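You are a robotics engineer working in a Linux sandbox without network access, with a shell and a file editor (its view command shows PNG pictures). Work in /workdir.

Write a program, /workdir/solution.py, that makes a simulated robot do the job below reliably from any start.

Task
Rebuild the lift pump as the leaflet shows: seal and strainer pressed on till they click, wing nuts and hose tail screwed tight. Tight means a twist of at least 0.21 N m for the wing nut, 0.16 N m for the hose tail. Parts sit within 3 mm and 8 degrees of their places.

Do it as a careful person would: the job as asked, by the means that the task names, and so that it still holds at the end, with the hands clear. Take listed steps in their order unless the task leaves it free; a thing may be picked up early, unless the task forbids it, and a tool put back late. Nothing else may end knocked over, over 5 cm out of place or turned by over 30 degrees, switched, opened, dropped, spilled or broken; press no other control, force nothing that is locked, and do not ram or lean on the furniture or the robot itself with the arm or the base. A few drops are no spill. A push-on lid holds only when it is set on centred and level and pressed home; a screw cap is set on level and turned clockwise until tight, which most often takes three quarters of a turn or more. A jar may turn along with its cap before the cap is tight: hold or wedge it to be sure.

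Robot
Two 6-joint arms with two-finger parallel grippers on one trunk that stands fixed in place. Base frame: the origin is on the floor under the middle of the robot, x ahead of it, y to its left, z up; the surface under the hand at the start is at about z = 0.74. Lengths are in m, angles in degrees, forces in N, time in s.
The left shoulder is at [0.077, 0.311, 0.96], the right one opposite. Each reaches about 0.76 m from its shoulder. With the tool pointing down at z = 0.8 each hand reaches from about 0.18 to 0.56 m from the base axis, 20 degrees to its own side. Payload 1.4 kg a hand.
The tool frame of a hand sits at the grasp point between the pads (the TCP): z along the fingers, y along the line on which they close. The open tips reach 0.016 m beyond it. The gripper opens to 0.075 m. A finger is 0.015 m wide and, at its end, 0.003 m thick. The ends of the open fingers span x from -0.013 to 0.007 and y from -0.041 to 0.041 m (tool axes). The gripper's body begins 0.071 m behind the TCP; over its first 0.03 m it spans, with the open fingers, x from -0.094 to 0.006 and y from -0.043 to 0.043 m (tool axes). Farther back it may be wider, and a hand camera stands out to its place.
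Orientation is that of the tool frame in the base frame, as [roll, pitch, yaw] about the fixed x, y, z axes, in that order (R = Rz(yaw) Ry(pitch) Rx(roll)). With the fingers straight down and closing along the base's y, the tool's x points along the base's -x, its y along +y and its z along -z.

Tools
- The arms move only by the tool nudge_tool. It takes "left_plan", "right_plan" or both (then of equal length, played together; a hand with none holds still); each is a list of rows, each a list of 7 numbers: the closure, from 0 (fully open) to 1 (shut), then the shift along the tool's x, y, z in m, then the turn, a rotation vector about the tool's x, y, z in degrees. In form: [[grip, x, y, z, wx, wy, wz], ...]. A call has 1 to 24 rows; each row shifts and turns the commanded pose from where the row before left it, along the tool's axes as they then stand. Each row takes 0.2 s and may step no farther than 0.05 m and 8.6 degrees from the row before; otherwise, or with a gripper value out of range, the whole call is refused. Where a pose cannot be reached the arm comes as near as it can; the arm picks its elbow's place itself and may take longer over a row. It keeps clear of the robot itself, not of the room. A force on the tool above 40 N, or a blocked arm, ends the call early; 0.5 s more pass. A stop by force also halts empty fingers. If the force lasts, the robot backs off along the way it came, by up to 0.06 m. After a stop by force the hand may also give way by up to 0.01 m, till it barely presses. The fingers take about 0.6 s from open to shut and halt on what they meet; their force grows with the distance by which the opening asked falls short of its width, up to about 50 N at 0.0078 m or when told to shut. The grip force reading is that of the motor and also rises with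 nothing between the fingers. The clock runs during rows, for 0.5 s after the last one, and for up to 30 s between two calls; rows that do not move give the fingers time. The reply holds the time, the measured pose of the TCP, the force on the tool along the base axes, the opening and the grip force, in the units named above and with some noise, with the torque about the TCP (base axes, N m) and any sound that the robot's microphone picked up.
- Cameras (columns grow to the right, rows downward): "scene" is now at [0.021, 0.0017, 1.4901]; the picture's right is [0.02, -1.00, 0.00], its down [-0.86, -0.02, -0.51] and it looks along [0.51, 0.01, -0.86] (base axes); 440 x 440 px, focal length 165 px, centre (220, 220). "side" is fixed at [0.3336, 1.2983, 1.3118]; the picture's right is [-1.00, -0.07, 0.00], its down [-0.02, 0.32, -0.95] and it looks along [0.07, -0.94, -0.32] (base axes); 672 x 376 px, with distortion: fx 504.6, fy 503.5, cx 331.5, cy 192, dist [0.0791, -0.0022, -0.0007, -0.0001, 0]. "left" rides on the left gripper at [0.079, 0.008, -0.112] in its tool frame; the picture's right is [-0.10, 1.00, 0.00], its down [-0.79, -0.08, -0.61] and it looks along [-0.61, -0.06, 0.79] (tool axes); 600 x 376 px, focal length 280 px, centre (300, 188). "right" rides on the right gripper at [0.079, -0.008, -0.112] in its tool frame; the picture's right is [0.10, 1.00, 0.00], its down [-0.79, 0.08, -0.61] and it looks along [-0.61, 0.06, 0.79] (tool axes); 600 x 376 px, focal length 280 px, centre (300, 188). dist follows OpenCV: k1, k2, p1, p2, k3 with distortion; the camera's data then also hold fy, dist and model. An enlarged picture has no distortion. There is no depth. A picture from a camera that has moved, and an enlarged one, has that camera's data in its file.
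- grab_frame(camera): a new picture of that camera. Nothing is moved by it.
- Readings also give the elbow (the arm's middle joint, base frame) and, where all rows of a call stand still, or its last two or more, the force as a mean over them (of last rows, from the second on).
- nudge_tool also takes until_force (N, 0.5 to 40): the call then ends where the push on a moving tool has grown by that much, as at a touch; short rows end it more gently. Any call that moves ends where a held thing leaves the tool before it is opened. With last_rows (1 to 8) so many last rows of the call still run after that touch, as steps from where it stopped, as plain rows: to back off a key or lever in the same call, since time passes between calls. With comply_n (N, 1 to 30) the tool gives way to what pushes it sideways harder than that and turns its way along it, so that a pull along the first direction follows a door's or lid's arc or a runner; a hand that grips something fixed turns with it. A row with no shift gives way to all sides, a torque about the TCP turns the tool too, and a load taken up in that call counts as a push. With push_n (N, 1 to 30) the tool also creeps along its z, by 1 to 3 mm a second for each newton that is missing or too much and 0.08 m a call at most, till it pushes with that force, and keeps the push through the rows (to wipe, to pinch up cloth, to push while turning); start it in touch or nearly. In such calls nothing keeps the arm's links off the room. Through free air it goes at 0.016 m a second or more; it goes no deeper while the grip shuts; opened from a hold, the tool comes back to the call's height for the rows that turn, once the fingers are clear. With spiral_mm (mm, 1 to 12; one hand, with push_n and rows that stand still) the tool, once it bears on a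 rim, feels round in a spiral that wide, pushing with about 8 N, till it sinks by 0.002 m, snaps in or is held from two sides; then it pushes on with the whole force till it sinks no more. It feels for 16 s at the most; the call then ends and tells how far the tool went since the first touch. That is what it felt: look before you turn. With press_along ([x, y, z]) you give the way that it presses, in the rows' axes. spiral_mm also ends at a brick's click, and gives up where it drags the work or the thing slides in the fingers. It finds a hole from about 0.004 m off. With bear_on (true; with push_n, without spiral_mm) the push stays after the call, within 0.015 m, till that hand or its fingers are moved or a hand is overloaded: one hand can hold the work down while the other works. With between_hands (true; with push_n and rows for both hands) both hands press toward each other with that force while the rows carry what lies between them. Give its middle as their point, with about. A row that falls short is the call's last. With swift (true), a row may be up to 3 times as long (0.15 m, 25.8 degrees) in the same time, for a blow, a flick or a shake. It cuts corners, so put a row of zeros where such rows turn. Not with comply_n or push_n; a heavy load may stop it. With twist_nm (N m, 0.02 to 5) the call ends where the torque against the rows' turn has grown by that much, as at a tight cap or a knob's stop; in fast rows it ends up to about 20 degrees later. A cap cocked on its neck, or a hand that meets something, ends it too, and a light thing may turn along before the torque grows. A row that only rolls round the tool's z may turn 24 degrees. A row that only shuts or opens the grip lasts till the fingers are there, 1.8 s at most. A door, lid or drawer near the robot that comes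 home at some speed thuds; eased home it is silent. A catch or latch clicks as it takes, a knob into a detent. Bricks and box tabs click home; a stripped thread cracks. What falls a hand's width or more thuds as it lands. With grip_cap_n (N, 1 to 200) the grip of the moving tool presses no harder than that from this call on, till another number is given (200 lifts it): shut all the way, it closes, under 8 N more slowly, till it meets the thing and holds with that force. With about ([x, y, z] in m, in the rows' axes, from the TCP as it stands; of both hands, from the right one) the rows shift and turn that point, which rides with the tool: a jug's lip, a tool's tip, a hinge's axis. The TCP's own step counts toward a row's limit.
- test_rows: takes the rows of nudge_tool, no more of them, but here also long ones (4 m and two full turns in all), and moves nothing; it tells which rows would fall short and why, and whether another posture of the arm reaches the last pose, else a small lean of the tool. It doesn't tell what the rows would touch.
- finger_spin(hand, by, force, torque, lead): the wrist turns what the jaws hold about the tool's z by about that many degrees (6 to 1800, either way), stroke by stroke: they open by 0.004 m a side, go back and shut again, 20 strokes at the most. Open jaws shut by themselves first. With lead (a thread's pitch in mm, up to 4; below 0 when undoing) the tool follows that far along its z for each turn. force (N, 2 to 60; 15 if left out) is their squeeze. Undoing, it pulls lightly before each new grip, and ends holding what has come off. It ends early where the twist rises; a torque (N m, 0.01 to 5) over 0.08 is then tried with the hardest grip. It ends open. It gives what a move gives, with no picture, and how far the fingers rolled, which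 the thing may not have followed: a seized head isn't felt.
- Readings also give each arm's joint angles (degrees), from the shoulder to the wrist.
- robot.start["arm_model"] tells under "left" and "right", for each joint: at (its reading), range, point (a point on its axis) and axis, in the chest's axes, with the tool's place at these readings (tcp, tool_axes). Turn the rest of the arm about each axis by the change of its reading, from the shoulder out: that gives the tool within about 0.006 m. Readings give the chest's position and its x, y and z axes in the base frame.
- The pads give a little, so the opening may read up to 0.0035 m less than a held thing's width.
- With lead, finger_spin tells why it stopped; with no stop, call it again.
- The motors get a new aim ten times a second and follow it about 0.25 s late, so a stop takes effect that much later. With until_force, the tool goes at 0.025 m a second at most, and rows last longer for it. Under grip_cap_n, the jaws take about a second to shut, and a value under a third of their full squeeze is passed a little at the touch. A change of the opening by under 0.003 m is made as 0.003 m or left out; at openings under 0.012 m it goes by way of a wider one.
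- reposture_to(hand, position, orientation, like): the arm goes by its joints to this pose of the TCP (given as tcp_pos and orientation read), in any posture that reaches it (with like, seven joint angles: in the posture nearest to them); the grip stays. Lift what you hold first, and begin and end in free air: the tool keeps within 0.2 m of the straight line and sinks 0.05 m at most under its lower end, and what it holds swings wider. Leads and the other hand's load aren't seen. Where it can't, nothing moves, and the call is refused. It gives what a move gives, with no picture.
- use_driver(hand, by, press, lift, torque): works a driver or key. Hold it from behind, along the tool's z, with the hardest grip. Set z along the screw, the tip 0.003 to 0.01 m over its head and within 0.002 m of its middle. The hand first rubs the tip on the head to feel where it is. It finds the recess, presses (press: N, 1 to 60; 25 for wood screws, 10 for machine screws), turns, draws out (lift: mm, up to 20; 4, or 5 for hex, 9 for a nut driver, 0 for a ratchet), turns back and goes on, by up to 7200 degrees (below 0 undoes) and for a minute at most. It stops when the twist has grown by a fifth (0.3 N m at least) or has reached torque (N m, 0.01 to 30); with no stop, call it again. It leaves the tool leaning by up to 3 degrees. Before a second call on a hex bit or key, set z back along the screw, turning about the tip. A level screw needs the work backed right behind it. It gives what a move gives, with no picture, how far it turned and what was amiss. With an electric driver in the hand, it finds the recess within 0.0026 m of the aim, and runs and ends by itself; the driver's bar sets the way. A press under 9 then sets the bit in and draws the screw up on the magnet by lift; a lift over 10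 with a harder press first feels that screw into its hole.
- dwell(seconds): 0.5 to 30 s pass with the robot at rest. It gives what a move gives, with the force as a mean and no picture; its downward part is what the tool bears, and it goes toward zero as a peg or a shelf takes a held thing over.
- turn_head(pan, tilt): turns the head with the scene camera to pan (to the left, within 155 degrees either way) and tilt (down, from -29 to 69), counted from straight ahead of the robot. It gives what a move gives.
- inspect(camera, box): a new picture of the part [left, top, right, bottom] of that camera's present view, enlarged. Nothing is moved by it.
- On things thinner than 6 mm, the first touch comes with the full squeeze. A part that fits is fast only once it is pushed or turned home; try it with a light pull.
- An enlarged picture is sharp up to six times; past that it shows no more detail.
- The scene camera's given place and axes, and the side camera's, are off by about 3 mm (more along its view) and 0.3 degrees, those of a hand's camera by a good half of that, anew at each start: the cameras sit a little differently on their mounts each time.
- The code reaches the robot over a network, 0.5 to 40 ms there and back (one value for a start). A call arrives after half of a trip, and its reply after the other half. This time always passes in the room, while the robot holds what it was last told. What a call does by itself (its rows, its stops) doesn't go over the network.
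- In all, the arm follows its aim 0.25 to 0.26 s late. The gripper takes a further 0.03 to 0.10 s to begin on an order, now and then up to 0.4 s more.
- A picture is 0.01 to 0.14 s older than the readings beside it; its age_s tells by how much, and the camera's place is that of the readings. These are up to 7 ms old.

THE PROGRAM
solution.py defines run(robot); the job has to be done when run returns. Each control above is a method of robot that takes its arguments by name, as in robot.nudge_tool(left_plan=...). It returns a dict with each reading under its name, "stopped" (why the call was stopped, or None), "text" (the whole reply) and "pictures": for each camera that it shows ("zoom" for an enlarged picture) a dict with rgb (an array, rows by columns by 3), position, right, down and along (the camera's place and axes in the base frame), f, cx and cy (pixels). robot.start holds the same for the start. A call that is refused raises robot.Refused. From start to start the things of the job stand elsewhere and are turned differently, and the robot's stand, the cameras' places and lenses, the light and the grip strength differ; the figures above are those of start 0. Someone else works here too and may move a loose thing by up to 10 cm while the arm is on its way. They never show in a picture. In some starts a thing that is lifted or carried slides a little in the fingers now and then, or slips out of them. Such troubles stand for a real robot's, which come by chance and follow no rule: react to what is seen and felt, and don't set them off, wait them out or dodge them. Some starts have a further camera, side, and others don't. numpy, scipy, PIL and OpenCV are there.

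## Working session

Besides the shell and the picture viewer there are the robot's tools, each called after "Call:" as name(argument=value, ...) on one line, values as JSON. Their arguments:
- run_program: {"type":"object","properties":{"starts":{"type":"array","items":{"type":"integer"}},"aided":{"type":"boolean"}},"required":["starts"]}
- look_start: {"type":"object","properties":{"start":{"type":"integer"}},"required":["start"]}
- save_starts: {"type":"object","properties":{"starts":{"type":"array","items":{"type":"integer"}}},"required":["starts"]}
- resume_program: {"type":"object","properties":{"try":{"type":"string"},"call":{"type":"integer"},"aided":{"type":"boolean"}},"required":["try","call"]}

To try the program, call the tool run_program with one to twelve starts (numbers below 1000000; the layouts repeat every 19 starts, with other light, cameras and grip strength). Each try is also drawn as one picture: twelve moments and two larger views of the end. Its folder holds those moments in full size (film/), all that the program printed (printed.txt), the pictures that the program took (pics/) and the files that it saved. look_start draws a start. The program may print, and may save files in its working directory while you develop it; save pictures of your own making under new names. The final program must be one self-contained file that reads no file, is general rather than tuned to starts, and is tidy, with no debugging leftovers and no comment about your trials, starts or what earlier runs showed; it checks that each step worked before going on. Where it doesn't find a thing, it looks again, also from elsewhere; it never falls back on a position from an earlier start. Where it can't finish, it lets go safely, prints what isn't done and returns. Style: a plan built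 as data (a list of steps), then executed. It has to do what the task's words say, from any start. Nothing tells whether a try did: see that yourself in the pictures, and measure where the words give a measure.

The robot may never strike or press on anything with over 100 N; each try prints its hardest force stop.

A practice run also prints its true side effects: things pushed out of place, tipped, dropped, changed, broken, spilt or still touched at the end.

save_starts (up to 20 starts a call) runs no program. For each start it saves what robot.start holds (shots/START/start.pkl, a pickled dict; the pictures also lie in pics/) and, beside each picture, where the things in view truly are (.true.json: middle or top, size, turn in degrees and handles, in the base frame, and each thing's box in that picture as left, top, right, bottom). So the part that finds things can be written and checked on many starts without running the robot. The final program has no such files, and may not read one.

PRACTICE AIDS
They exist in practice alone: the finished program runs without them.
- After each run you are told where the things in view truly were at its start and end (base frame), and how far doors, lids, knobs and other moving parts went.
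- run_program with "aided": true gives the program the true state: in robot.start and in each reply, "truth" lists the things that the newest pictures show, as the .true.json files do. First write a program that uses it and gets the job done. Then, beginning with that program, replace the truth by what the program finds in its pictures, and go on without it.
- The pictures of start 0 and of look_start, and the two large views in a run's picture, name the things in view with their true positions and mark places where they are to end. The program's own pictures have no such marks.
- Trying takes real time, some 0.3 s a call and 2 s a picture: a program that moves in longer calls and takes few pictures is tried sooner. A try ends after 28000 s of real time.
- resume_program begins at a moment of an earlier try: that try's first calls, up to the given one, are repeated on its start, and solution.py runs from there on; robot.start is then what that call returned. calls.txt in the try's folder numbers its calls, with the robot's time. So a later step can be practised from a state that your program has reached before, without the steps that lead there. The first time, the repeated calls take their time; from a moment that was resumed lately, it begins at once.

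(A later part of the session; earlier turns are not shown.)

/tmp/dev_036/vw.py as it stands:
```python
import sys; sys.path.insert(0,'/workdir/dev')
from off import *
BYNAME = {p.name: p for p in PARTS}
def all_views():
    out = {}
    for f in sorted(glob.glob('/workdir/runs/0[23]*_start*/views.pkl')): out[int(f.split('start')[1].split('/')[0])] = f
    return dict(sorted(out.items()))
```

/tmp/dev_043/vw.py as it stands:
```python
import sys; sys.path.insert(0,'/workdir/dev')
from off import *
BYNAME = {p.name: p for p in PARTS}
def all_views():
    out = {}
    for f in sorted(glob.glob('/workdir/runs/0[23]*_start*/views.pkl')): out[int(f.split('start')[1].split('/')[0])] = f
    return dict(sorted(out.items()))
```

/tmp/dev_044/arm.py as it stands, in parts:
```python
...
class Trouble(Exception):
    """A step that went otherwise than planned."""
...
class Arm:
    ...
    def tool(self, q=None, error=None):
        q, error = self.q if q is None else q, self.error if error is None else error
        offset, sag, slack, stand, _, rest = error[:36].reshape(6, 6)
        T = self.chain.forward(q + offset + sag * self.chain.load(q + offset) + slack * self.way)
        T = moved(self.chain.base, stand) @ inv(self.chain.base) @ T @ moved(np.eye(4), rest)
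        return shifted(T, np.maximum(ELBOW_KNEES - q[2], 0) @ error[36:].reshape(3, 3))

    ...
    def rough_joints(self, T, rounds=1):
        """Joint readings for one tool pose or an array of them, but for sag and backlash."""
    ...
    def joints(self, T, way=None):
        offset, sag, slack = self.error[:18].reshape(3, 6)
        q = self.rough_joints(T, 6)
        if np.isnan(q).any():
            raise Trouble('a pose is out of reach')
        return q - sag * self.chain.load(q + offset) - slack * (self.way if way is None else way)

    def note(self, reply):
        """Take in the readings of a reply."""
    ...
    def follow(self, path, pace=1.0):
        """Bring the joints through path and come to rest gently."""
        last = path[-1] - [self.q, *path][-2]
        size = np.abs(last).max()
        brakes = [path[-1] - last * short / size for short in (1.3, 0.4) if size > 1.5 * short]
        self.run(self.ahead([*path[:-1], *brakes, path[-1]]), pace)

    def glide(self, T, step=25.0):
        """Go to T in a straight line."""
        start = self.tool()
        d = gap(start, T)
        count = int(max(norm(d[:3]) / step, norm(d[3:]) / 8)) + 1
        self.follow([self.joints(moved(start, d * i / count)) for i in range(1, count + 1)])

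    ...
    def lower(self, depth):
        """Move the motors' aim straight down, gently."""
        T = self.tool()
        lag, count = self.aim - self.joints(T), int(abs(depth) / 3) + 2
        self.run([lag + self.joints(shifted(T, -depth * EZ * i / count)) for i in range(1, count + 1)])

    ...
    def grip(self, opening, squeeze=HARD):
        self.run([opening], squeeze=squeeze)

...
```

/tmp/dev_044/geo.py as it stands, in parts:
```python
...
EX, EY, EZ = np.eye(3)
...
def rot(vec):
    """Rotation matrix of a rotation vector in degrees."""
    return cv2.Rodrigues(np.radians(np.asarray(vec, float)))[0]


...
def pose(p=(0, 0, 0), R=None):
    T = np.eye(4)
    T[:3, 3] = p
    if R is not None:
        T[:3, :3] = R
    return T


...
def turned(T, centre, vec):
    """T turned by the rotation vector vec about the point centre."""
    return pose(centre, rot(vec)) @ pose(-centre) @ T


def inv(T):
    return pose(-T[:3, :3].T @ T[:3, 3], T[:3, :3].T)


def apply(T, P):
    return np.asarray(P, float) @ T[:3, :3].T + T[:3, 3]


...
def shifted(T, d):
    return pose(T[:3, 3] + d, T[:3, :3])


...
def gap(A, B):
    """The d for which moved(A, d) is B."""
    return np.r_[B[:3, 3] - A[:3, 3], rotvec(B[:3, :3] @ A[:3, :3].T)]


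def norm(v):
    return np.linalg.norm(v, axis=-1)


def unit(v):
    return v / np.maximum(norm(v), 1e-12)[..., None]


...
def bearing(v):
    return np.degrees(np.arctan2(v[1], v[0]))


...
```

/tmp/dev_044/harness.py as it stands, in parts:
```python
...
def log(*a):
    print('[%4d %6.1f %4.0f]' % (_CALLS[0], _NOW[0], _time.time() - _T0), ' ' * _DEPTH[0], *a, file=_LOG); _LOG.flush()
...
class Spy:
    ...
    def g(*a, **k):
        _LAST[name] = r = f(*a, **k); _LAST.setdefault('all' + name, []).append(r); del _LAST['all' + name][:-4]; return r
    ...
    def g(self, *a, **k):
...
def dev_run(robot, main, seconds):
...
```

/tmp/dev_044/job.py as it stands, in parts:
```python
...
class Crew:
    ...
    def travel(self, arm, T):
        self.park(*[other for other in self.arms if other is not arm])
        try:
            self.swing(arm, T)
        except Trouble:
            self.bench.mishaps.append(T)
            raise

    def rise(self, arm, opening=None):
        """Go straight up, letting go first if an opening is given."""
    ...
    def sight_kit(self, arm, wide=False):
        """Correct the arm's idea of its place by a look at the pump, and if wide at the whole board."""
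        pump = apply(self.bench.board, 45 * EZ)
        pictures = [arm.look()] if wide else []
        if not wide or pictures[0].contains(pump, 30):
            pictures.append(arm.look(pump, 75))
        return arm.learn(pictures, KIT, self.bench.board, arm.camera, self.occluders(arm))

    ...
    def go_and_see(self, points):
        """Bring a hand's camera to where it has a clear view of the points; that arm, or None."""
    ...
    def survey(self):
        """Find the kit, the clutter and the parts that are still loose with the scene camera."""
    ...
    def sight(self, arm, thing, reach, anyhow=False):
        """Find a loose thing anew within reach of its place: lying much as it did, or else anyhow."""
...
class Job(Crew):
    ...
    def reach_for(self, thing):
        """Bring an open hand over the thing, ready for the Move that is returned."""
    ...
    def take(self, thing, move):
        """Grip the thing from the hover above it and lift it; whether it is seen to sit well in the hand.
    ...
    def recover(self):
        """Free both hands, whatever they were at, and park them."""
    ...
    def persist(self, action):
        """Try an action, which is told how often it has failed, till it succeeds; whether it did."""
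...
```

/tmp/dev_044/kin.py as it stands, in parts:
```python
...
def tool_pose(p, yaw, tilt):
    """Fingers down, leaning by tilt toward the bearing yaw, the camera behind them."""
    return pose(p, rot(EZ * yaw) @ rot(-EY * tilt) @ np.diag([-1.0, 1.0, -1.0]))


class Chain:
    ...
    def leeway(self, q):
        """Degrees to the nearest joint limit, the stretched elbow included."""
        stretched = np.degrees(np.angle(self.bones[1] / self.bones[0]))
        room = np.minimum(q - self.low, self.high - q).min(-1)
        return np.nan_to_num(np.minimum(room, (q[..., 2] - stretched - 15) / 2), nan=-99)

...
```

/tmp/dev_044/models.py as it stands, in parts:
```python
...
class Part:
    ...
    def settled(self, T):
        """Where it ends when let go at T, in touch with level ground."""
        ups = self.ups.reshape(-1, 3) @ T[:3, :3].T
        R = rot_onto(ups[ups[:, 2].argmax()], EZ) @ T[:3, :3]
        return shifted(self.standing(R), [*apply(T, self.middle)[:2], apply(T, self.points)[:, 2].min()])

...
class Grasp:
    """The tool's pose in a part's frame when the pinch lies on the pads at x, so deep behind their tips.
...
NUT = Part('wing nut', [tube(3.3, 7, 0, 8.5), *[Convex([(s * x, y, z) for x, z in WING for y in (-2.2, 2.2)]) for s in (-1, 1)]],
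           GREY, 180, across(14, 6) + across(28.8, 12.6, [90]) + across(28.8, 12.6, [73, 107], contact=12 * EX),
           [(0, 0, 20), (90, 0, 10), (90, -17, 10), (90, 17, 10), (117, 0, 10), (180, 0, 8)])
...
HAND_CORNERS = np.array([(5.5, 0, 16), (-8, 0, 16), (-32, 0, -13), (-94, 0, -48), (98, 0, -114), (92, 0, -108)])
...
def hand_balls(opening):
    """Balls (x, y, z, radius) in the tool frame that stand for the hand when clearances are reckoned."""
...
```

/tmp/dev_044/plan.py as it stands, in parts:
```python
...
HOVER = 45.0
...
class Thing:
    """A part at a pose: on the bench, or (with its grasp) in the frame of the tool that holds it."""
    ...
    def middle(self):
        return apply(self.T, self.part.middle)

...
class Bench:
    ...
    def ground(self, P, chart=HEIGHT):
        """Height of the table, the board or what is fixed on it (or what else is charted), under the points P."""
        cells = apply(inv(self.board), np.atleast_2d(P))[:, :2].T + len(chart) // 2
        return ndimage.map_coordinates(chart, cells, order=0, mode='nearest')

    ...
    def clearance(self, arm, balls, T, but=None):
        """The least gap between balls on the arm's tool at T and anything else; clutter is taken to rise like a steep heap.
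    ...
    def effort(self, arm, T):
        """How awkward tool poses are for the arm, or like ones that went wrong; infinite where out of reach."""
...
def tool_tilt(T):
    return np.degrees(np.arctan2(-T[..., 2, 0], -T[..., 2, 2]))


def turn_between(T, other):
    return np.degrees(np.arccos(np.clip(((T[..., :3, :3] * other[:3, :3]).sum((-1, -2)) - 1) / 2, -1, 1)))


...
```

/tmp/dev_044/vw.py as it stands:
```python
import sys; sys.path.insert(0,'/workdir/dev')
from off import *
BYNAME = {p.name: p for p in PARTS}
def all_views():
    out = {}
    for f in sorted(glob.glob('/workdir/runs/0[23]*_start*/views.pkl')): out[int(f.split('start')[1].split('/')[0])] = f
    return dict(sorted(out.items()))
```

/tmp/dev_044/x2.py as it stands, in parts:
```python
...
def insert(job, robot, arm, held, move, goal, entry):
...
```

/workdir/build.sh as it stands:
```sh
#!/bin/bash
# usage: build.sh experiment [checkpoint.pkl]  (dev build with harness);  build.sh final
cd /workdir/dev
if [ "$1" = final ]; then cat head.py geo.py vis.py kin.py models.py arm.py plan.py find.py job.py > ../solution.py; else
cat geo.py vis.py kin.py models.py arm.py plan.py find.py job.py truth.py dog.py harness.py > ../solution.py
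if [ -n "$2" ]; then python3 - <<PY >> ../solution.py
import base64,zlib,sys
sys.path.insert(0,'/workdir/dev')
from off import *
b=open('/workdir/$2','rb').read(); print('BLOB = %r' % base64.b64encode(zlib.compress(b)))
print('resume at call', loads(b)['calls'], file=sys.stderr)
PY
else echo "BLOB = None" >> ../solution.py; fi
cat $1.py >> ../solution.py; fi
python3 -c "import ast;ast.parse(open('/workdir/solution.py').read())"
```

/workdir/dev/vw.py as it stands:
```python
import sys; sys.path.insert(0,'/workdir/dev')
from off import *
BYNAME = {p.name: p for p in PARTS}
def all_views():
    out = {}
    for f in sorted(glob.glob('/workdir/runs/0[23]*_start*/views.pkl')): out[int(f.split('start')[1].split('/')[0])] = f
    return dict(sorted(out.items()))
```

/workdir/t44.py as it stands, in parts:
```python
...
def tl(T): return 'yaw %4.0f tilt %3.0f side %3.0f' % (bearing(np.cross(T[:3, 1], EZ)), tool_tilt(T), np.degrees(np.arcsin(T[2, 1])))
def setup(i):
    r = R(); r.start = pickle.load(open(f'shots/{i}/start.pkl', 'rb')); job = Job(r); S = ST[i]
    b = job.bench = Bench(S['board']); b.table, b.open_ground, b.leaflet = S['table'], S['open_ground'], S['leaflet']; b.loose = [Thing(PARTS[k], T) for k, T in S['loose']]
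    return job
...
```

```bash
cd /workdir && cat > dev/x26.py <<'EOF'
TRIES = 3
def variant(job, thing, s, t, flip):
    T = thing.T; u = T[:3, 0] * np.sign(T[2, 0]); h = unit(u * (1, 1, 0))
    R = rot(np.cross(h, EZ) * s) @ tool_pose((0, 0, 0), bearing(h) + 90 * flip, t)[:3, :3]
    x = np.interp(t, (-25, -10, 5, 20, 35, 50), (-4.5, -3, -1, 0.5, 1.5, 2))
    c = apply(T, (0, 0, 12.6)); ground = job.bench.ground(c)[0]
    P = pose(c, R) @ pose((-x, 0, -10))
    low = (apply(P, hand_balls(29)[:, :3])[:, 2] - hand_balls(29)[:, 3]).min() - ground
    P = P @ pose((0, 0, low / -R[2, 2]))
    return P
def rolled(thing): return abs(thing.T[2, 0]) > 0.2 and abs(thing.T[2, 2]) < 0.2
def cycle(job, thing, rng):
    b = job.bench
    for _ in range(200):
        s, t, flip, arm = rng.choice([0, 7, 14]), rng.choice([-25, -10, 5, 20, 35, 50]), rng.choice([-1, 1]), job.arms[rng.integers(2)]
        P = variant(job, thing, s, t, flip)
        if b.effort(arm, P) < 14 and b.clearance(arm, hand_balls(43), shifted(P, 3 * EZ), thing) > 0.5: break
    else: return False
    F, pre = rng.choice([6, 18, 200]), rng.choice([1, 4])
    arm.grip(43); job.travel(arm, shifted(P, HOVER * EZ))
    if not (job.sight(arm, thing, 8) or job.sight(arm, thing, 20, anyhow=True)): raise Trouble('lost')
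    if not rolled(thing): return True
    P2 = min((variant(job, thing, s, t, f) for f in (-1, 1)), key=lambda Q: turn_between(Q, P))
    if norm(gap(P, P2)) > 25: return True
    start, planned = shifted(P2, 3 * EZ), thing.middle
    arm.glide(shifted(start, 22 * EZ)); arm.glide(start, step=8)
    job.sight(arm, thing, 4)
    start = shifted(start, np.clip(thing.middle - planned, -4, 4))
    if norm(gap(arm.tool(), start)[:3]) > 1.5: arm.glide(start)
    arm.lower(arm.tool()[2, 3] - start[2, 3] + 3 + pre)
    off = gap(shifted(start, -3 * EZ), arm.tool())[:3]; along = off @ thing.T[:3, 2]
    stage, op, res, rel = 'grip', -1, 'ok', inv(arm.tool()) @ thing.T
    c = apply(rel, (0, 0, 12.6)); g = Grasp(NUT, pose((0, 0, 12.6)), 28.8, 0 * EX, 0, 5); g.spot = c * (1, 0, 1)
    info = 's %d t %d F %d pre %d dz %.1f along %.1f way %d' % (s, t, F, pre, off[2], along, np.sign(thing.T[:3, 2] @ arm.tool()[:3, 0]))
    ops = []
    try:
        arm.grip(0, float(F)); ops.append(arm.opening); down = arm.tool()
        if arm.opening < 3: raise Trouble('missed')
        arm.held = Thing(NUT, shifted(rel, -c[1] * EY), g); stage = 'lift'
        job.rise(arm); ops.append(arm.opening)
        up = arm.tool(); stage = 'wait'
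        arm.note(job.robot.dwell(seconds=5)); ops.append(arm.opening)
        if arm.opening < 3: raise Trouble('gone')
        stage = 'swing'
        over = turned(up, up[:3, 3], up[:3, 1] * (-25 if t < 20 else 25))
        if arm.chain.leeway(arm.rough_joints(over)) > 0: arm.follow([arm.joints(over), arm.joints(shifted(over, 25 * EZ)), arm.joints(up)])
        ops.append(arm.opening)
        if arm.opening < 3: raise Trouble('gone')
        stage = 'back'
        arm.glide(shifted(down, 8 * EZ)); arm.glide(shifted(down, 1 * EZ), step=4); ops.append(arm.opening)
    except Trouble as e:
        res = 'FAIL@' + stage
    log('EXP', info, res, np.round(ops, 1))
    if res != 'ok': raise Trouble('dropped')
    job.rise(arm, 43)
    return True
def main(job):
    rng = np.random.default_rng(int(abs(job.robot.start['left_tcp_pos'][0] * 1e4 + job.robot.start['right_tcp_pos'][1] * 1e5)))
    if not job.persist(job.get_ready): return
    b = job.bench; known = []; idle = 0
    while _time.time() - _T0 < 2000 and idle < 8:
        nuts = [t for t in b.loose if t.part is NUT]
        try:
            if not nuts: job.survey(); idle += 1; continue
            thing = nuts[rng.integers(len(nuts))]
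            arm = job.go_and_see(thing.crown)
            if not arm: idle += 1; continue
            job.sight_kit(arm, wide=True)
            if not job.sight(arm, thing, 28, anyhow=True): job.survey(); idle += 1; continue
            if not rolled(thing):
                # shake it up: take it anyhow and let it fall from a few mm, lying
                b.loose = [thing] + [t for t in b.loose if t is not thing]
                move = job.reach_for(thing); job.take(thing, move); arm = move.arm; up = arm.tool()
                side = turned(up, up[:3, 3], up[:3, 1] * (-50 if tool_tilt(up) < 15 else 50)) if abs(thing.T[2, 2]) > 0.9 else up
                side = shifted(side, (b.ground(side[:3, 3])[0] + 9 - min(apply(side @ arm.held.T, NUT.points)[:, 2].min(), apply(side, HAND_CORNERS)[:, 2].min())) * EZ)
                arm.glide(side); b.loose.insert(0, Thing(NUT, NUT.settled(shifted(side @ arm.held.T, -9 * EZ)))); job.rise(arm, 50)
                continue
            for n in range(8):
                if _time.time() - _T0 > 2000 or not rolled(thing): break
                if not cycle(job, thing, rng): idle += 0.5; break
                idle = 0
        except Exception as e:
            log('?', e, '' if isinstance(e, Trouble) else _tb.format_exc()); idle += 0.3
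            job.persist(lambda f: job.recover())
def run(robot): dev_run(robot, main, 3000)
EOF
./build.sh x26 && cat > t78.py <<'EOF'
from t44 import *
src = open('dev/x26.py').read(); exec(src[:src.index('def cycle')])
job = setup(1)
for thing in [t for t in job.bench.loose if t.part is NUT]:
    print(thing.middle.round(), thing.T[2, :3].round(2), rolled(thing))
    if not rolled(thing): continue
    for s in (0, 7, 14):
        for t in (-25, 5, 35, 50):
            P = variant(job, thing, s, t, 1); sg = np.sign(thing.T[2, 0]); sy = np.sign(thing.T[2, 1])
            cs = apply(inv(P) @ thing.T, np.array([(-sg * 14.4, sy * 2.2, 12.6), (sg * 14.4, -sy * 2.2, 12.6)]))
            print(s, t, tl(P), cs.round(1).tolist(), round(job.bench.clearance(job.arms[0], hand_balls(43), shifted(P, 3 * EZ), thing), 1))
    break
EOF
python3 t78.py
```

```text
[ 405. -115.  761.] [ 0.07  1.   -0.04] False
[325.   7. 747.] [ 0.01  1.   -0.02] False
[ 496. -107.  761.] [-0.03  1.    0.  ] False
```

```bash
cd /workdir && sed -i 's/    print(thing.middle.round(), thing.T\[2, :3\].round(2), rolled(thing))/    thing.T = shifted(NUT.standing(rot(EZ*100) @ rot(EX*90) @ rot(EZ*19)), [405,-115,754]); print(thing.middle.round(), thing.T[2, :3].round(2), rolled(thing))/' t78.py && python3 t78.py
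```

```text
[ 405. -115.  761.] [0.33 0.95 0.  ] True
0 -25 yaw -170 tilt -25 side   0 [[-5.6, 14.3, 12.3], [-3.4, -14.3, 7.6]] 3.0
0 5 yaw -170 tilt   5 side   0 [[-0.8, 14.3, 12.2], [-1.2, -14.3, 7.0]] 3.0
0 35 yaw -170 tilt  35 side   0 [[3.0, 14.3, 12.4], [0.0, -14.3, 8.2]] 3.0
0 50 yaw -170 tilt  50 side   0 [[4.0, 14.3, 11.0], [0.0, -14.3, 7.7]] 3.0
7 -25 yaw -170 tilt -25 side  -7 [[-4.9, 14.5, 13.0], [-4.1, -14.5, 11.5]] 2.1
7 5 yaw -170 tilt   5 side  -7 [[-0.9, 14.5, 12.5], [-1.1, -14.5, 10.8]] 2.1
7 35 yaw -170 tilt  35 side  -7 [[2.0, 14.5, 13.5], [1.0, -14.5, 12.1]] 2.1
7 50 yaw -170 tilt  50 side  -7 [[2.6, 14.5, 13.1], [1.4, -14.5, 12.0]] 2.1
14 -25 yaw -170 tilt -25 side -14 [[-4.1, 14.5, 13.6], [-4.9, -14.5, 15.3]] 1.3
14 5 yaw -170 tilt   5 side -14 [[-1.1, 14.5, 12.7], [-0.9, -14.5, 14.6]] 1.3
14 35 yaw -170 tilt  35 side -14 [[1.0, 14.5, 14.5], [2.0, -14.5, 16.0]] 1.3
14 50 yaw -170 tilt  50 side -14 [[1.3, 14.5, 15.1], [2.7, -14.5, 16.3]] 1.3
```

Call:
run_program(starts=[96,97,99,100,102,104,106,103,110,111,112,113])

```text
start 96: the program ran to its end; ended at 1929 s after 1359 calls; force stops 0; side effects: none; picture: runs/045_start96/film.png
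truly, at the start (base frame, m): pump impeller middle [0.42, 0.25, 0.769], turned -90.0 degrees; pump gasket middle [0.53, 0.234, 0.764], turned -90.0 degrees; pump cover middle [0.593, -0.157, 0.766], turned -10.0 degrees; valve poppet middle [0.61, 0.358, 0.773], turned 148.0 degrees; shaft seal middle [0.42, 0.185, 0.765], turned -90.0 degrees; wing nut middle [0.493, -0.103, 0.761], turned -164.0 degrees; wing nut middle [0.323, 0.01, 0.747], turned -26.0 degrees; wing nut middle [0.402, -0.111, 0.761], turned -21.0 degrees; inlet strainer middle [0.344, -0.129, 0.751], turned -68.0 degrees; hose tail middle [0.568, 0.312, 0.772], turned 95.0 degrees; pump motor middle [0.495, 0.08, 0.797], turned -90.0 degrees; lift pump kit board middle [0.495, 0.07, 0.753], turned -90.0 degrees
truly, at the end (base frame, m): pump impeller middle [0.42, 0.25, 0.769], turned -90.0 degrees; pump gasket middle [0.53, 0.234, 0.764], turned -90.0 degrees; pump cover middle [0.593, -0.157, 0.766], turned -10.0 degrees; valve poppet middle [0.61, 0.358, 0.773], turned 148.0 degrees; shaft seal middle [0.42, 0.185, 0.765], turned -90.0 degrees; wing nut middle [0.444, -0.12, 0.761], turned 169.0 degrees; wing nut middle [0.316, -0.024, 0.746], turned -113.0 degrees; wing nut middle [0.353, -0.15, 0.746], turned -130.0 degrees; inlet strainer middle [0.34, -0.125, 0.751], turned -70.0 degrees; hose tail middle [0.568, 0.312, 0.772], turned 95.0 degrees; pump motor middle [0.495, 0.08, 0.797], turned -90.0 degrees; lift pump kit board middle [0.495, 0.07, 0.753], turned -90.0 degrees; orange t-shirt middle [0.634, -0.372, 0.777], its own corners (two of the hem, then the upper outer ends) [[0.563, -0.371, 0.741], [0.633, -0.358, 0.742], [0.686, -0.461, 0.741], [0.585, -0.298, 0.742]],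 the middle of its top edge [0.723, -0.383, 0.745], 18% lying open; lift pump leaflet middle [0.77, 0.052, 0.873], turned -87.0 degrees

start 97: the program ran to its end; ended at 1854 s after 1249 calls; force stops 0; side effects: none; picture: runs/045_start97/film.png
truly, at the start (base frame, m): pump impeller middle [0.42, 0.15, 0.769], turned -90.0 degrees; pump gasket middle [0.53, 0.134, 0.764], turned -90.0 degrees; pump cover middle [0.367, -0.227, 0.766], turned 114.0 degrees; valve poppet middle [0.519, 0.246, 0.773], turned -74.0 degrees; shaft seal middle [0.42, 0.085, 0.765], turned -90.0 degrees; wing nut middle [0.325, 0.088, 0.747], turned -122.0 degrees; wing nut middle [0.442, -0.339, 0.747], turned 68.0 degrees; wing nut middle [0.32, -0.054, 0.747], turned 82.0 degrees; inlet strainer middle [0.46, -0.215, 0.765], turned 76.0 degrees; hose tail middle [0.421, 0.287, 0.758], turned -1.0 degrees; pump motor middle [0.495, -0.02, 0.797], turned -90.0 degrees; lift pump kit board middle [0.495, -0.03, 0.753], turned -90.0 degrees; orange t-shirt middle [0.634, -0.472, 0.777], its own corners (two of the hem, then the upper outer ends) [[0.562, -0.471, 0.741], [0.633, -0.458, 0.742], [0.686, -0.561, 0.741], [0.585, -0.398, 0.742]], the middle of its top edge [0.723, -0.483, 0.745], 18% lying open
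truly, at the end (base frame, m): pump impeller middle [0.42, 0.15, 0.769], turned -90.0 degrees; pump gasket middle [0.53, 0.134, 0.764], turned -90.0 degrees; pump cover middle [0.367, -0.227, 0.766], turned 114.0 degrees; valve poppet middle [0.519, 0.246, 0.773], turned -74.0 degrees; shaft seal middle [0.42, 0.085, 0.765], turned -90.0 degrees; wing nut middle [0.31, 0.109, 0.747], turned -171.0 degrees; wing nut middle [0.427, -0.352, 0.746], turned 6.0 degrees; wing nut middle [0.382, -0.114, 0.76], turned -107.0 degrees; inlet strainer middle [0.46, -0.215, 0.765], turned 76.0 degrees; hose tail middle [0.421, 0.287, 0.758], turned -1.0 degrees; pump motor middle [0.495, -0.02, 0.797], turned -90.0 degrees; lift pump kit board middle [0.495, -0.03, 0.753], turned -90.0 degrees; orange t-shirt middle [0.634, -0.472, 0.777], its own corners (two of the hem, then the upper outer ends) [[0.562, -0.471, 0.741], [0.633, -0.458, 0.742], [0.686, -0.561, 0.741], [0.585, -0.398, 0.742]], the middle of its top edge [0.723, -0.483, 0.745], 18% lying open
Trouble: it found no way there; nothing moved
Trouble: stopped in row 1 (right hand): the held thing left the tool; the commanded pose is now the measured one

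start 99: the program ran to its end; ended at 1790 s after 1300 calls; force stops 1, the hardest at 40 N; side effects: none; picture: runs/045_start99/film.png
truly, at the start (base frame, m): pump impeller middle [0.37, 0.2, 0.769], turned -90.0 degrees; pump gasket middle [0.48, 0.184, 0.764], turned -90.0 degrees; pump cover middle [0.312, 0.016, 0.764], turned -28.0 degrees; valve poppet middle [0.42, 0.254, 0.773], turned -34.0 degrees; shaft seal middle [0.37, 0.135, 0.765], turned -90.0 degrees; wing nut middle [0.292, -0.219, 0.747], turned 30.0 degrees; wing nut middle [0.391, -0.287, 0.747], turned -81.0 degrees; wing nut middle [0.561, -0.239, 0.761], turned 6.0 degrees; inlet strainer middle [0.292, -0.089, 0.751], turned 120.0 degrees; hose tail middle [0.615, 0.292, 0.753], turned 81.0 degrees; pump motor middle [0.445, 0.03, 0.797], turned -90.0 degrees; lift pump kit board middle [0.445, 0.02, 0.753], turned -90.0 degrees; lift pump leaflet middle [0.694, 0.029, 0.873], turned -87.0 degrees
truly, at the end (base frame, m): pump impeller middle [0.37, 0.2, 0.769], turned -90.0 degrees; pump gasket middle [0.48, 0.184, 0.764], turned -90.0 degrees; pump cover middle [0.311, 0.016, 0.764], turned -27.0 degrees; valve poppet middle [0.42, 0.254, 0.773], turned -34.0 degrees; shaft seal middle [0.37, 0.135, 0.765], turned -90.0 degrees; wing nut middle [0.362, -0.057, 0.763], turned 48.0 degrees; wing nut middle [0.358, -0.396, 0.746], turned -150.0 degrees; wing nut middle [0.596, -0.234, 0.747], turned 179.0 degrees; inlet strainer middle [0.292, -0.089, 0.751], turned 120.0 degrees; hose tail middle [0.615, 0.292, 0.753], turned 81.0 degrees; orange t-shirt middle [0.584, -0.422, 0.777], its own corners (two of the hem, then the upper outer ends) [[0.512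, -0.421, 0.741], [0.583, -0.408, 0.742], [0.636, -0.511, 0.741], [0.535, -0.348, 0.742]], the middle of its top edge [0.673, -0.433, 0.745], 18% lying open; pump motor middle [0.445, 0.03, 0.797], turned -90.0 degrees; lift pump kit board middle [0.445, 0.02, 0.753], turned -90.0 degrees; lift pump leaflet middle [0.694, 0.029, 0.873], turned -87.0 degrees
Trouble: stopped in row 1 (right hand): the held thing left the tool; the commanded pose is now the measured one

start 100: the program ran to its end; ended at 1762 s after 1195 calls; force stops 0; side effects: none; picture: runs/045_start100/film.png
truly, at the start (base frame, m): pump impeller middle [0.32, 0.2, 0.769], turned -90.0 degrees; pump gasket middle [0.43, 0.184, 0.764], turned -90.0 degrees; pump cover middle [0.332, -0.224, 0.766], turned -43.0 degrees; valve poppet middle [0.244, 0.236, 0.759], turned -81.0 degrees; shaft seal middle [0.32, 0.135, 0.765], turned -90.0 degrees; wing nut middle [0.242, -0.118, 0.747], turned -136.0 degrees; wing nut middle [0.5, -0.057, 0.761], turned 166.0 degrees; wing nut middle [0.28, -0.071, 0.761], turned -131.0 degrees; inlet strainer middle [0.489, 0.061, 0.765], turned -13.0 degrees; hose tail middle [0.512, 0.251, 0.772], turned 131.0 degrees; pump motor middle [0.395, 0.03, 0.797], turned -90.0 degrees; lift pump kit board middle [0.395, 0.02, 0.753], turned -90.0 degrees; lift pump leaflet middle [0.662, -0.006, 0.873], turned -94.0 degrees; orange t-shirt middle [0.534, -0.422, 0.777], its own corners (two of the hem, then the upper outer ends) [[0.462, -0.421, 0.741], [0.533, -0.408, 0.742], [0.586, -0.511, 0.741], [0.485, -0.348, 0.742]], the middle of its top edge [0.623, -0.433, 0.745], 18% lying open
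truly, at the end (base frame, m): pump impeller middle [0.321, 0.2, 0.769], turned -90.0 degrees; pump gasket middle [0.43, 0.184, 0.764], turned -90.0 degrees; pump cover middle [0.332, -0.224, 0.766], turned -43.0 degrees; valve poppet middle [0.244, 0.236, 0.759], turned -81.0 degrees; shaft seal middle [0.32, 0.135, 0.765], turned -90.0 degrees; wing nut middle [0.233, -0.114, 0.746], turned -124.0 degrees; wing nut middle [0.487, -0.062, 0.76], turned -45.0 degrees; wing nut middle [0.299, 0.092, 0.76], turned 0.0 degrees; inlet strainer middle [0.489, 0.061, 0.765], turned -13.0 degrees; hose tail middle [0.512, 0.251, 0.772], turned 131.0 degrees; orange t-shirt middle [0.534, -0.422, 0.777], its own corners (two of the hem, then the upper outer ends) [[0.462, -0.421, 0.741], [0.533, -0.408, 0.742], [0.586, -0.511, 0.741], [0.485, -0.348, 0.742]], the middle of its top edge [0.623, -0.433, 0.745], 18% lying open; pump motor middle [0.395, 0.03, 0.797], turned -90.0 degrees; lift pump kit board middle [0.395, 0.02, 0.753], turned -90.0 degrees

start 102: the program ran to its end; ended at 1684 s after 1226 calls; force stops 2, the hardest at 42 N; side effects: none; picture: runs/045_start102/film.png
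truly, at the start (base frame, m): pump impeller middle [0.27, 0.2, 0.769], turned -90.0 degrees; pump gasket middle [0.38, 0.184, 0.764], turned -90.0 degrees; pump cover middle [0.201, 0.006, 0.761], turned -167.0 degrees; valve poppet middle [0.254, 0.362, 0.759], turned -21.0 degrees; shaft seal middle [0.27, 0.135, 0.765], turned -90.0 degrees; wing nut middle [0.201, -0.167, 0.747], turned 136.0 degrees; wing nut middle [0.438, 0.072, 0.761], turned 49.0 degrees; wing nut middle [0.227, -0.087, 0.761], turned -23.0 degrees; inlet strainer middle [0.313, -0.086, 0.765], turned -179.0 degrees; hose tail middle [0.491, 0.267, 0.763], turned 156.0 degrees; pump motor middle [0.345, 0.03, 0.797], turned -90.0 degrees; lift pump kit board middle [0.345, 0.02, 0.753], turned -90.0 degrees; lift pump leaflet middle [0.633, -0.025, 0.873], turned -84.0 degrees
truly, at the end (base frame, m): pump impeller middle [0.27, 0.2, 0.769], turned -90.0 degrees; pump gasket middle [0.38, 0.184, 0.764], turned -90.0 degrees; pump cover middle [0.2, 0.006, 0.761], turned -167.0 degrees; valve poppet middle [0.254, 0.362, 0.759], turned -21.0 degrees; shaft seal middle [0.27, 0.135, 0.765], turned -90.0 degrees; wing nut middle [0.208, -0.167, 0.747], turned -76.0 degrees; wing nut middle [0.407, 0.09, 0.761], turned -137.0 degrees; wing nut middle [0.206, -0.116, 0.747], turned -25.0 degrees; inlet strainer middle [0.313, -0.086, 0.765], turned -179.0 degrees; hose tail middle [0.491, 0.267, 0.763], turned 157.0 degrees; pump motor middle [0.345, 0.03, 0.797], turned -90.0 degrees; lift pump kit board middle [0.345, 0.02, 0.753], turned -90.0 degrees; lift pump leaflet middle [0.633, -0.025, 0.873], turned -84.0 degrees; orange t-shirt middle [0.484, -0.422, 0.777], its own corners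 (two of the hem, then the upper outer ends) [[0.412, -0.421, 0.741], [0.483, -0.408, 0.742], [0.536, -0.511, 0.741], [0.435, -0.348, 0.742]], the middle of its top edge [0.573, -0.433, 0.745], 18% lying open
Trouble: it found no way there; nothing moved

start 104: the program ran to its end; ended at 1898 s after 1480 calls; force stops 1, the hardest at 48 N; side effects: none; picture: runs/045_start104/film.png
truly, at the start (base frame, m): pump impeller middle [0.42, 0.2, 0.769], turned -90.0 degrees; pump gasket middle [0.53, 0.184, 0.764], turned -90.0 degrees; pump cover middle [0.507, -0.162, 0.766], turned -40.0 degrees; valve poppet middle [0.632, 0.304, 0.759], turned 95.0 degrees; shaft seal middle [0.42, 0.135, 0.765], turned -90.0 degrees; wing nut middle [0.348, -0.201, 0.747], turned 9.0 degrees; wing nut middle [0.386, -0.094, 0.761], turned -94.0 degrees; wing nut middle [0.346, -0.28, 0.747], turned 70.0 degrees; inlet strainer middle [0.459, -0.295, 0.751], turned -129.0 degrees; hose tail middle [0.575, 0.257, 0.772], turned 103.0 degrees; pump motor middle [0.495, 0.03, 0.797], turned -90.0 degrees; lift pump kit board middle [0.495, 0.02, 0.753], turned -90.0 degrees; orange t-shirt middle [0.634, -0.422, 0.777], its own corners (two of the hem, then the upper outer ends) [[0.562, -0.421, 0.741], [0.633, -0.408, 0.742], [0.686, -0.511, 0.741], [0.585, -0.348, 0.742]], the middle of its top edge [0.723, -0.433, 0.745], 18% lying open
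truly, at the end (base frame, m): pump impeller middle [0.42, 0.2, 0.769], turned -90.0 degrees; pump gasket middle [0.53, 0.184, 0.764], turned -90.0 degrees; pump cover middle [0.507, -0.162, 0.766], turned -40.0 degrees; valve poppet middle [0.632, 0.304, 0.759], turned 95.0 degrees; shaft seal middle [0.42, 0.135, 0.765], turned -90.0 degrees; wing nut middle [0.339, -0.18, 0.747], turned -178.0 degrees; wing nut middle [0.434, -0.111, 0.76], turned 38.0 degrees; wing nut middle [0.306, -0.264, 0.747], turned 72.0 degrees; inlet strainer middle [0.458, -0.296, 0.751], turned -130.0 degrees; hose tail middle [0.575, 0.257, 0.772], turned 103.0 degrees; pump motor middle [0.495, 0.03, 0.797], turned -90.0 degrees; lift pump kit board middle [0.495, 0.02, 0.753], turned -90.0 degrees; orange t-shirt middle [0.634, -0.422, 0.777], its own corners (two of the hem, then the upper outer ends) [[0.562, -0.421, 0.741], [0.633, -0.408, 0.742], [0.686, -0.511, 0.741], [0.585, -0.348, 0.742]], the middle of its top edge [0.723, -0.433, 0.745], 18% lying open

start 106: the program ran to its end; ended at 1537 s after 1045 calls; force stops 0; side effects: none; picture: runs/045_start106/film.png
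truly, at the start (base frame, m): pump impeller middle [0.37, 0.2, 0.769], turned -90.0 degrees; pump gasket middle [0.48, 0.184, 0.764], turned -90.0 degrees; pump cover middle [0.295, -0.2, 0.761], turned -174.0 degrees; valve poppet middle [0.553, 0.34, 0.747], turned -7.0 degrees; shaft seal middle [0.37, 0.135, 0.765], turned -90.0 degrees; wing nut middle [0.428, -0.106, 0.761], turned -109.0 degrees; wing nut middle [0.472, -0.266, 0.761], turned -38.0 degrees; wing nut middle [0.323, -0.05, 0.761], turned 23.0 degrees; inlet strainer middle [0.557, -0.058, 0.765], turned 73.0 degrees; hose tail middle [0.339, 0.279, 0.772], turned -145.0 degrees; pump motor middle [0.445, 0.03, 0.797], turned -90.0 degrees; lift pump kit board middle [0.445, 0.02, 0.753], turned -90.0 degrees; orange t-shirt middle [0.584, -0.422, 0.777], its own corners (two of the hem, then the upper outer ends) [[0.512, -0.421, 0.741], [0.583, -0.408, 0.742], [0.636, -0.511, 0.741], [0.535, -0.348, 0.742]], the middle of its top edge [0.673, -0.433, 0.745], 18% lying open
truly, at the end (base frame, m): pump impeller middle [0.37, 0.2, 0.769], turned -90.0 degrees; pump gasket middle [0.48, 0.184, 0.764], turned -90.0 degrees; pump cover middle [0.294, -0.2, 0.761], turned -174.0 degrees; valve poppet middle [0.553, 0.34, 0.747], turned -7.0 degrees; shaft seal middle [0.37, 0.135, 0.765], turned -90.0 degrees; wing nut middle [0.405, -0.126, 0.761], turned -84.0 degrees; wing nut middle [0.458, -0.282, 0.749], turned -96.0 degrees; wing nut middle [0.392, -0.114, 0.76], turned -91.0 degrees; inlet strainer middle [0.557, -0.058, 0.765], turned 73.0 degrees; hose tail middle [0.339, 0.279, 0.772], turned -145.0 degrees; pump motor middle [0.445, 0.03, 0.797], turned -90.0 degrees; lift pump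 kit board middle [0.445, 0.02, 0.753], turned -90.0 degrees; lift pump leaflet middle [0.713, -0.011, 0.873], turned -92.0 degrees; orange t-shirt middle [0.584, -0.422, 0.777], its own corners (two of the hem, then the upper outer ends) [[0.512, -0.421, 0.741], [0.583, -0.408, 0.742], [0.636, -0.511, 0.741], [0.535, -0.348, 0.742]], the middle of its top edge [0.673, -0.433, 0.745], 18% lying open

start 103: the program ran to its end; ended at 1015 s after 736 calls; force stops 0; side effects: none; picture: runs/045_start103/film.png
truly, at the start (base frame, m): pump impeller middle [0.32, 0.2, 0.769], turned -90.0 degrees; pump gasket middle [0.43, 0.184, 0.764], turned -90.0 degrees; pump cover middle [0.394, -0.115, 0.766], turned -88.0 degrees; valve poppet middle [0.243, 0.292, 0.759], turned -168.0 degrees; shaft seal middle [0.32, 0.135, 0.765], turned -90.0 degrees; wing nut middle [0.252, 0.193, 0.747], turned 56.0 degrees; wing nut middle [0.338, -0.268, 0.761], turned -153.0 degrees; wing nut middle [0.506, -0.055, 0.761], turned 180.0 degrees; inlet strainer middle [0.246, -0.225, 0.751], turned 101.0 degrees; hose tail middle [0.346, 0.331, 0.763], turned 8.0 degrees; pump motor middle [0.395, 0.03, 0.797], turned -90.0 degrees; lift pump kit board middle [0.395, 0.02, 0.753], turned -90.0 degrees; orange t-shirt middle [0.534, -0.422, 0.777], its own corners (two of the hem, then the upper outer ends) [[0.462, -0.421, 0.741], [0.533, -0.408, 0.742], [0.586, -0.511, 0.741], [0.485, -0.348, 0.742]], the middle of its top edge [0.623, -0.433, 0.745], 18% lying open; lift pump leaflet middle [0.684, -0.013, 0.873], turned -97.0 degrees
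truly, at the end (base frame, m): pump impeller middle [0.32, 0.2, 0.769], turned -90.0 degrees; pump gasket middle [0.43, 0.184, 0.764], turned -90.0 degrees; pump cover middle [0.394, -0.115, 0.766], turned -88.0 degrees; valve poppet middle [0.243, 0.292, 0.759], turned -168.0 degrees; shaft seal middle [0.32, 0.135, 0.765], turned -90.0 degrees; wing nut middle [0.254, 0.195, 0.747], turned 53.0 degrees; wing nut middle [0.329, -0.263, 0.76], turned 175.0 degrees; wing nut middle [0.486, -0.073, 0.76], turned 163.0 degrees; inlet strainer middle [0.246, -0.225, 0.751], turned 101.0 degrees; hose tail middle [0.347, 0.331, 0.763], turned 8.0 degrees; pump motor middle [0.395, 0.03, 0.797], turned -90.0 degrees; lift pump kit board middle [0.395, 0.02, 0.753], turned -90.0 degrees; orange t-shirt middle [0.534, -0.422, 0.777], its own corners (two of the hem, then the upper outer ends) [[0.462, -0.421, 0.741], [0.533, -0.408, 0.742], [0.586, -0.511, 0.741], [0.485, -0.348, 0.742]], the middle of its top edge [0.623, -0.433, 0.745], 18% lying open

start 110: the program ran to its end; ended at 456 s after 317 calls; force stops 0; side effects: none; picture: runs/045_start110/film.png
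truly, at the start (base frame, m): pump impeller middle [0.47, 0.2, 0.769], turned -90.0 degrees; pump gasket middle [0.58, 0.184, 0.764], turned -90.0 degrees; pump cover middle [0.392, -0.032, 0.757], turned 78.0 degrees; valve poppet middle [0.654, 0.324, 0.759], turned -160.0 degrees; shaft seal middle [0.47, 0.135, 0.765], turned -90.0 degrees; wing nut middle [0.404, -0.141, 0.747], turned -18.0 degrees; wing nut middle [0.63, -0.249, 0.761], turned -76.0 degrees; wing nut middle [0.501, -0.201, 0.761], turned -112.0 degrees; inlet strainer middle [0.361, -0.229, 0.751], turned 104.0 degrees; hose tail middle [0.618, 0.268, 0.772], turned 111.0 degrees; pump motor middle [0.545, 0.03, 0.797], turned -90.0 degrees; lift pump kit board middle [0.545, 0.02, 0.753], turned -90.0 degrees
truly, at the end (base frame, m): pump impeller middle [0.47, 0.2, 0.769], turned -90.0 degrees; pump gasket middle [0.58, 0.184, 0.764], turned -90.0 degrees; pump cover middle [0.392, -0.033, 0.757], turned 78.0 degrees; valve poppet middle [0.654, 0.324, 0.759], turned -160.0 degrees; shaft seal middle [0.47, 0.135, 0.765], turned -90.0 degrees; wing nut middle [0.404, -0.145, 0.747], turned -24.0 degrees; wing nut middle [0.477, -0.133, 0.766], turned 100.0 degrees; wing nut middle [0.446, 0.036, 0.763], turned -46.0 degrees; inlet strainer middle [0.361, -0.229, 0.751], turned 104.0 degrees; hose tail middle [0.618, 0.268, 0.772], turned 111.0 degrees; pump motor middle [0.545, 0.03, 0.797], turned -90.0 degrees; lift pump kit board middle [0.545, 0.02, 0.753], turned -90.0 degrees; orange t-shirt middle [0.684, -0.422, 0.777], its own corners (two of the hem, then the upper outer ends) [[0.612, -0.421, 0.741], [0.683, -0.408, 0.742], [0.736, -0.511, 0.741], [0.635, -0.348, 0.742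]], the middle of its top edge [0.773, -0.433, 0.745], 18% lying open; lift pump leaflet middle [0.835, -0.035, 0.873], turned -104.0 degrees

start 111: the program ran to its end; ended at 521 s after 281 calls; force stops 0; side effects: none; picture: runs/045_start111/film.png
truly, at the start (base frame, m): pump impeller middle [0.27, 0.2, 0.769], turned -90.0 degrees; pump gasket middle [0.38, 0.184, 0.764], turned -90.0 degrees; pump cover middle [0.388, -0.243, 0.766], turned -106.0 degrees; valve poppet middle [0.304, 0.365, 0.759], turned 46.0 degrees; shaft seal middle [0.27, 0.135, 0.765], turned -90.0 degrees; wing nut middle [0.462, 0.117, 0.761], turned 9.0 degrees; wing nut middle [0.234, -0.062, 0.761], turned -76.0 degrees; wing nut middle [0.169, 0.032, 0.747], turned 100.0 degrees; inlet strainer middle [0.511, -0.03, 0.751], turned -139.0 degrees; hose tail middle [0.462, 0.331, 0.758], turned 40.0 degrees; pump motor middle [0.345, 0.03, 0.797], turned -90.0 degrees; lift pump kit board middle [0.345, 0.02, 0.753], turned -90.0 degrees; lift pump leaflet middle [0.629, -0.004, 0.873], turned -95.0 degrees; orange t-shirt middle [0.484, -0.422, 0.777], its own corners (two of the hem, then the upper outer ends) [[0.412, -0.421, 0.741], [0.483, -0.408, 0.742], [0.536, -0.511, 0.741], [0.435, -0.348, 0.742]], the middle of its top edge [0.573, -0.433, 0.745], 18% lying open
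truly, at the end (base frame, m): pump impeller middle [0.27, 0.2, 0.769], turned -90.0 degrees; pump gasket middle [0.38, 0.184, 0.764], turned -90.0 degrees; pump cover middle [0.388, -0.243, 0.766], turned -106.0 degrees; valve poppet middle [0.304, 0.365, 0.759], turned 46.0 degrees; shaft seal middle [0.27, 0.135, 0.765], turned -90.0 degrees; wing nut middle [0.293, -0.109, 0.763], turned -134.0 degrees; wing nut middle [0.393, -0.085, 0.76], turned -48.0 degrees; wing nut middle [0.169, 0.032, 0.747], turned 100.0 degrees; inlet strainer middle [0.511, -0.03, 0.751], turned -139.0 degrees; hose tail middle [0.462, 0.331, 0.758], turned 40.0 degrees; orange t-shirt middle [0.484, -0.422, 0.777], its own corners (two of the hem, then the upper outer ends) [[0.412, -0.421, 0.741], [0.483, -0.408, 0.742], [0.536, -0.511, 0.741], [0.435, -0.348, 0.742]], the middle of its top edge [0.573, -0.433, 0.745], 18% lying open; pump motor middle [0.345, 0.03, 0.797], turned -90.0 degrees; lift pump kit board middle [0.345, 0.02, 0.753], turned -90.0 degrees

start 112: the program ran to its end; ended at 516 s after 285 calls; force stops 0; side effects: none; picture: runs/045_start112/film.png
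truly, at the start (base frame, m): pump impeller middle [0.32, 0.2, 0.769], turned -90.0 degrees; pump gasket middle [0.43, 0.184, 0.764], turned -90.0 degrees; pump cover middle [0.221, -0.244, 0.757], turned -147.0 degrees; valve poppet middle [0.441, 0.258, 0.773], turned -173.0 degrees; shaft seal middle [0.32, 0.135, 0.765], turned -90.0 degrees; wing nut middle [0.255, 0.07, 0.747], turned 94.0 degrees; wing nut middle [0.444, -0.066, 0.761], turned -30.0 degrees; wing nut middle [0.364, -0.297, 0.747], turned 0.0 degrees; inlet strainer middle [0.37, -0.099, 0.765], turned 98.0 degrees; hose tail middle [0.359, 0.355, 0.752], turned -100.0 degrees; pump motor middle [0.395, 0.03, 0.797], turned -90.0 degrees; lift pump kit board middle [0.395, 0.02, 0.753], turned -90.0 degrees; orange t-shirt middle [0.534, -0.422, 0.777], its own corners (two of the hem, then the upper outer ends) [[0.462, -0.421, 0.741], [0.533, -0.408, 0.742], [0.586, -0.511, 0.741], [0.485, -0.348, 0.742]], the middle of its top edge [0.623, -0.433, 0.745], 18% lying open; lift pump leaflet middle [0.671, -0.027, 0.873], turned -80.0 degrees
truly, at the end (base frame, m): pump impeller middle [0.32, 0.2, 0.769], turned -90.0 degrees; pump gasket middle [0.43, 0.184, 0.764], turned -90.0 degrees; pump cover middle [0.221, -0.244, 0.757], turned -147.0 degrees; valve poppet middle [0.441, 0.258, 0.773], turned -173.0 degrees; shaft seal middle [0.32, 0.135, 0.765], turned -90.0 degrees; wing nut middle [0.253, 0.065, 0.747], turned 94.0 degrees; wing nut middle [0.447, -0.064, 0.765], turned 36.0 degrees; wing nut middle [0.375, -0.287, 0.747], turned -63.0 degrees; inlet strainer middle [0.37, -0.099, 0.765], turned 98.0 degrees; hose tail middle [0.359, 0.355, 0.752], turned -100.0 degrees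; pump motor middle [0.395, 0.03, 0.797], turned -90.0 degrees; lift pump kit board middle [0.395, 0.02, 0.753], turned -90.0 degrees; orange t-shirt middle [0.534, -0.422, 0.777], its own corners (two of the hem, then the upper outer ends) [[0.462, -0.421, 0.741], [0.533, -0.408, 0.742], [0.586, -0.511, 0.741], [0.485, -0.348, 0.742]], the middle of its top edge [0.623, -0.433, 0.745], 18% lying open; lift pump leaflet middle [0.671, -0.027, 0.873], turned -80.0 degrees

start 113: the program ran to its end; ended at 439 s after 314 calls; force stops 0; side effects: none; picture: runs/045_start113/film.png
truly, at the start (base frame, m): pump impeller middle [0.32, 0.15, 0.769], turned -90.0 degrees; pump gasket middle [0.43, 0.134, 0.764], turned -90.0 degrees; pump cover middle [0.414, -0.236, 0.766], turned -16.0 degrees; valve poppet middle [0.516, 0.253, 0.773], turned 147.0 degrees; shaft seal middle [0.32, 0.085, 0.765], turned -90.0 degrees; wing nut middle [0.242, -0.194, 0.747], turned 171.0 degrees; wing nut middle [0.297, 0.01, 0.761], turned 27.0 degrees; wing nut middle [0.248, -0.129, 0.747], turned -167.0 degrees; inlet strainer middle [0.308, -0.353, 0.751], turned 41.0 degrees; hose tail middle [0.331, 0.244, 0.772], turned -14.0 degrees; pump motor middle [0.395, -0.02, 0.797], turned -90.0 degrees; lift pump kit board middle [0.395, -0.03, 0.753], turned -90.0 degrees; orange t-shirt middle [0.534, -0.472, 0.777], its own corners (two of the hem, then the upper outer ends) [[0.462, -0.471, 0.741], [0.533, -0.458, 0.742], [0.586, -0.561, 0.741], [0.485, -0.398, 0.742]], the middle of its top edge [0.623, -0.483, 0.745], 18% lying open; lift pump leaflet middle [0.662, -0.093, 0.873], turned -91.0 degrees
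truly, at the end (base frame, m): pump impeller middle [0.32, 0.15, 0.769], turned -90.0 degrees; pump gasket middle [0.43, 0.134, 0.764], turned -90.0 degrees; pump cover middle [0.414, -0.236, 0.766], turned -16.0 degrees; valve poppet middle [0.516, 0.253, 0.773], turned 147.0 degrees; shaft seal middle [0.32, 0.085, 0.765], turned -90.0 degrees; wing nut middle [0.245, -0.195, 0.747], turned 170.0 degrees; wing nut middle [0.333, -0.171, 0.76], turned 6.0 degrees; wing nut middle [0.244, -0.13, 0.747], turned 172.0 degrees; inlet strainer middle [0.308, -0.353, 0.751], turned 41.0 degrees; hose tail middle [0.331, 0.244, 0.772], turned -14.0 degrees; pump motor middle [0.395, -0.02, 0.797], turned -90.0 degrees; lift pump kit board middle [0.395, -0.03, 0.753], turned -90.0 degrees; lift pump leaflet middle [0.662, -0.093, 0.873], turned -91.0 degrees
```

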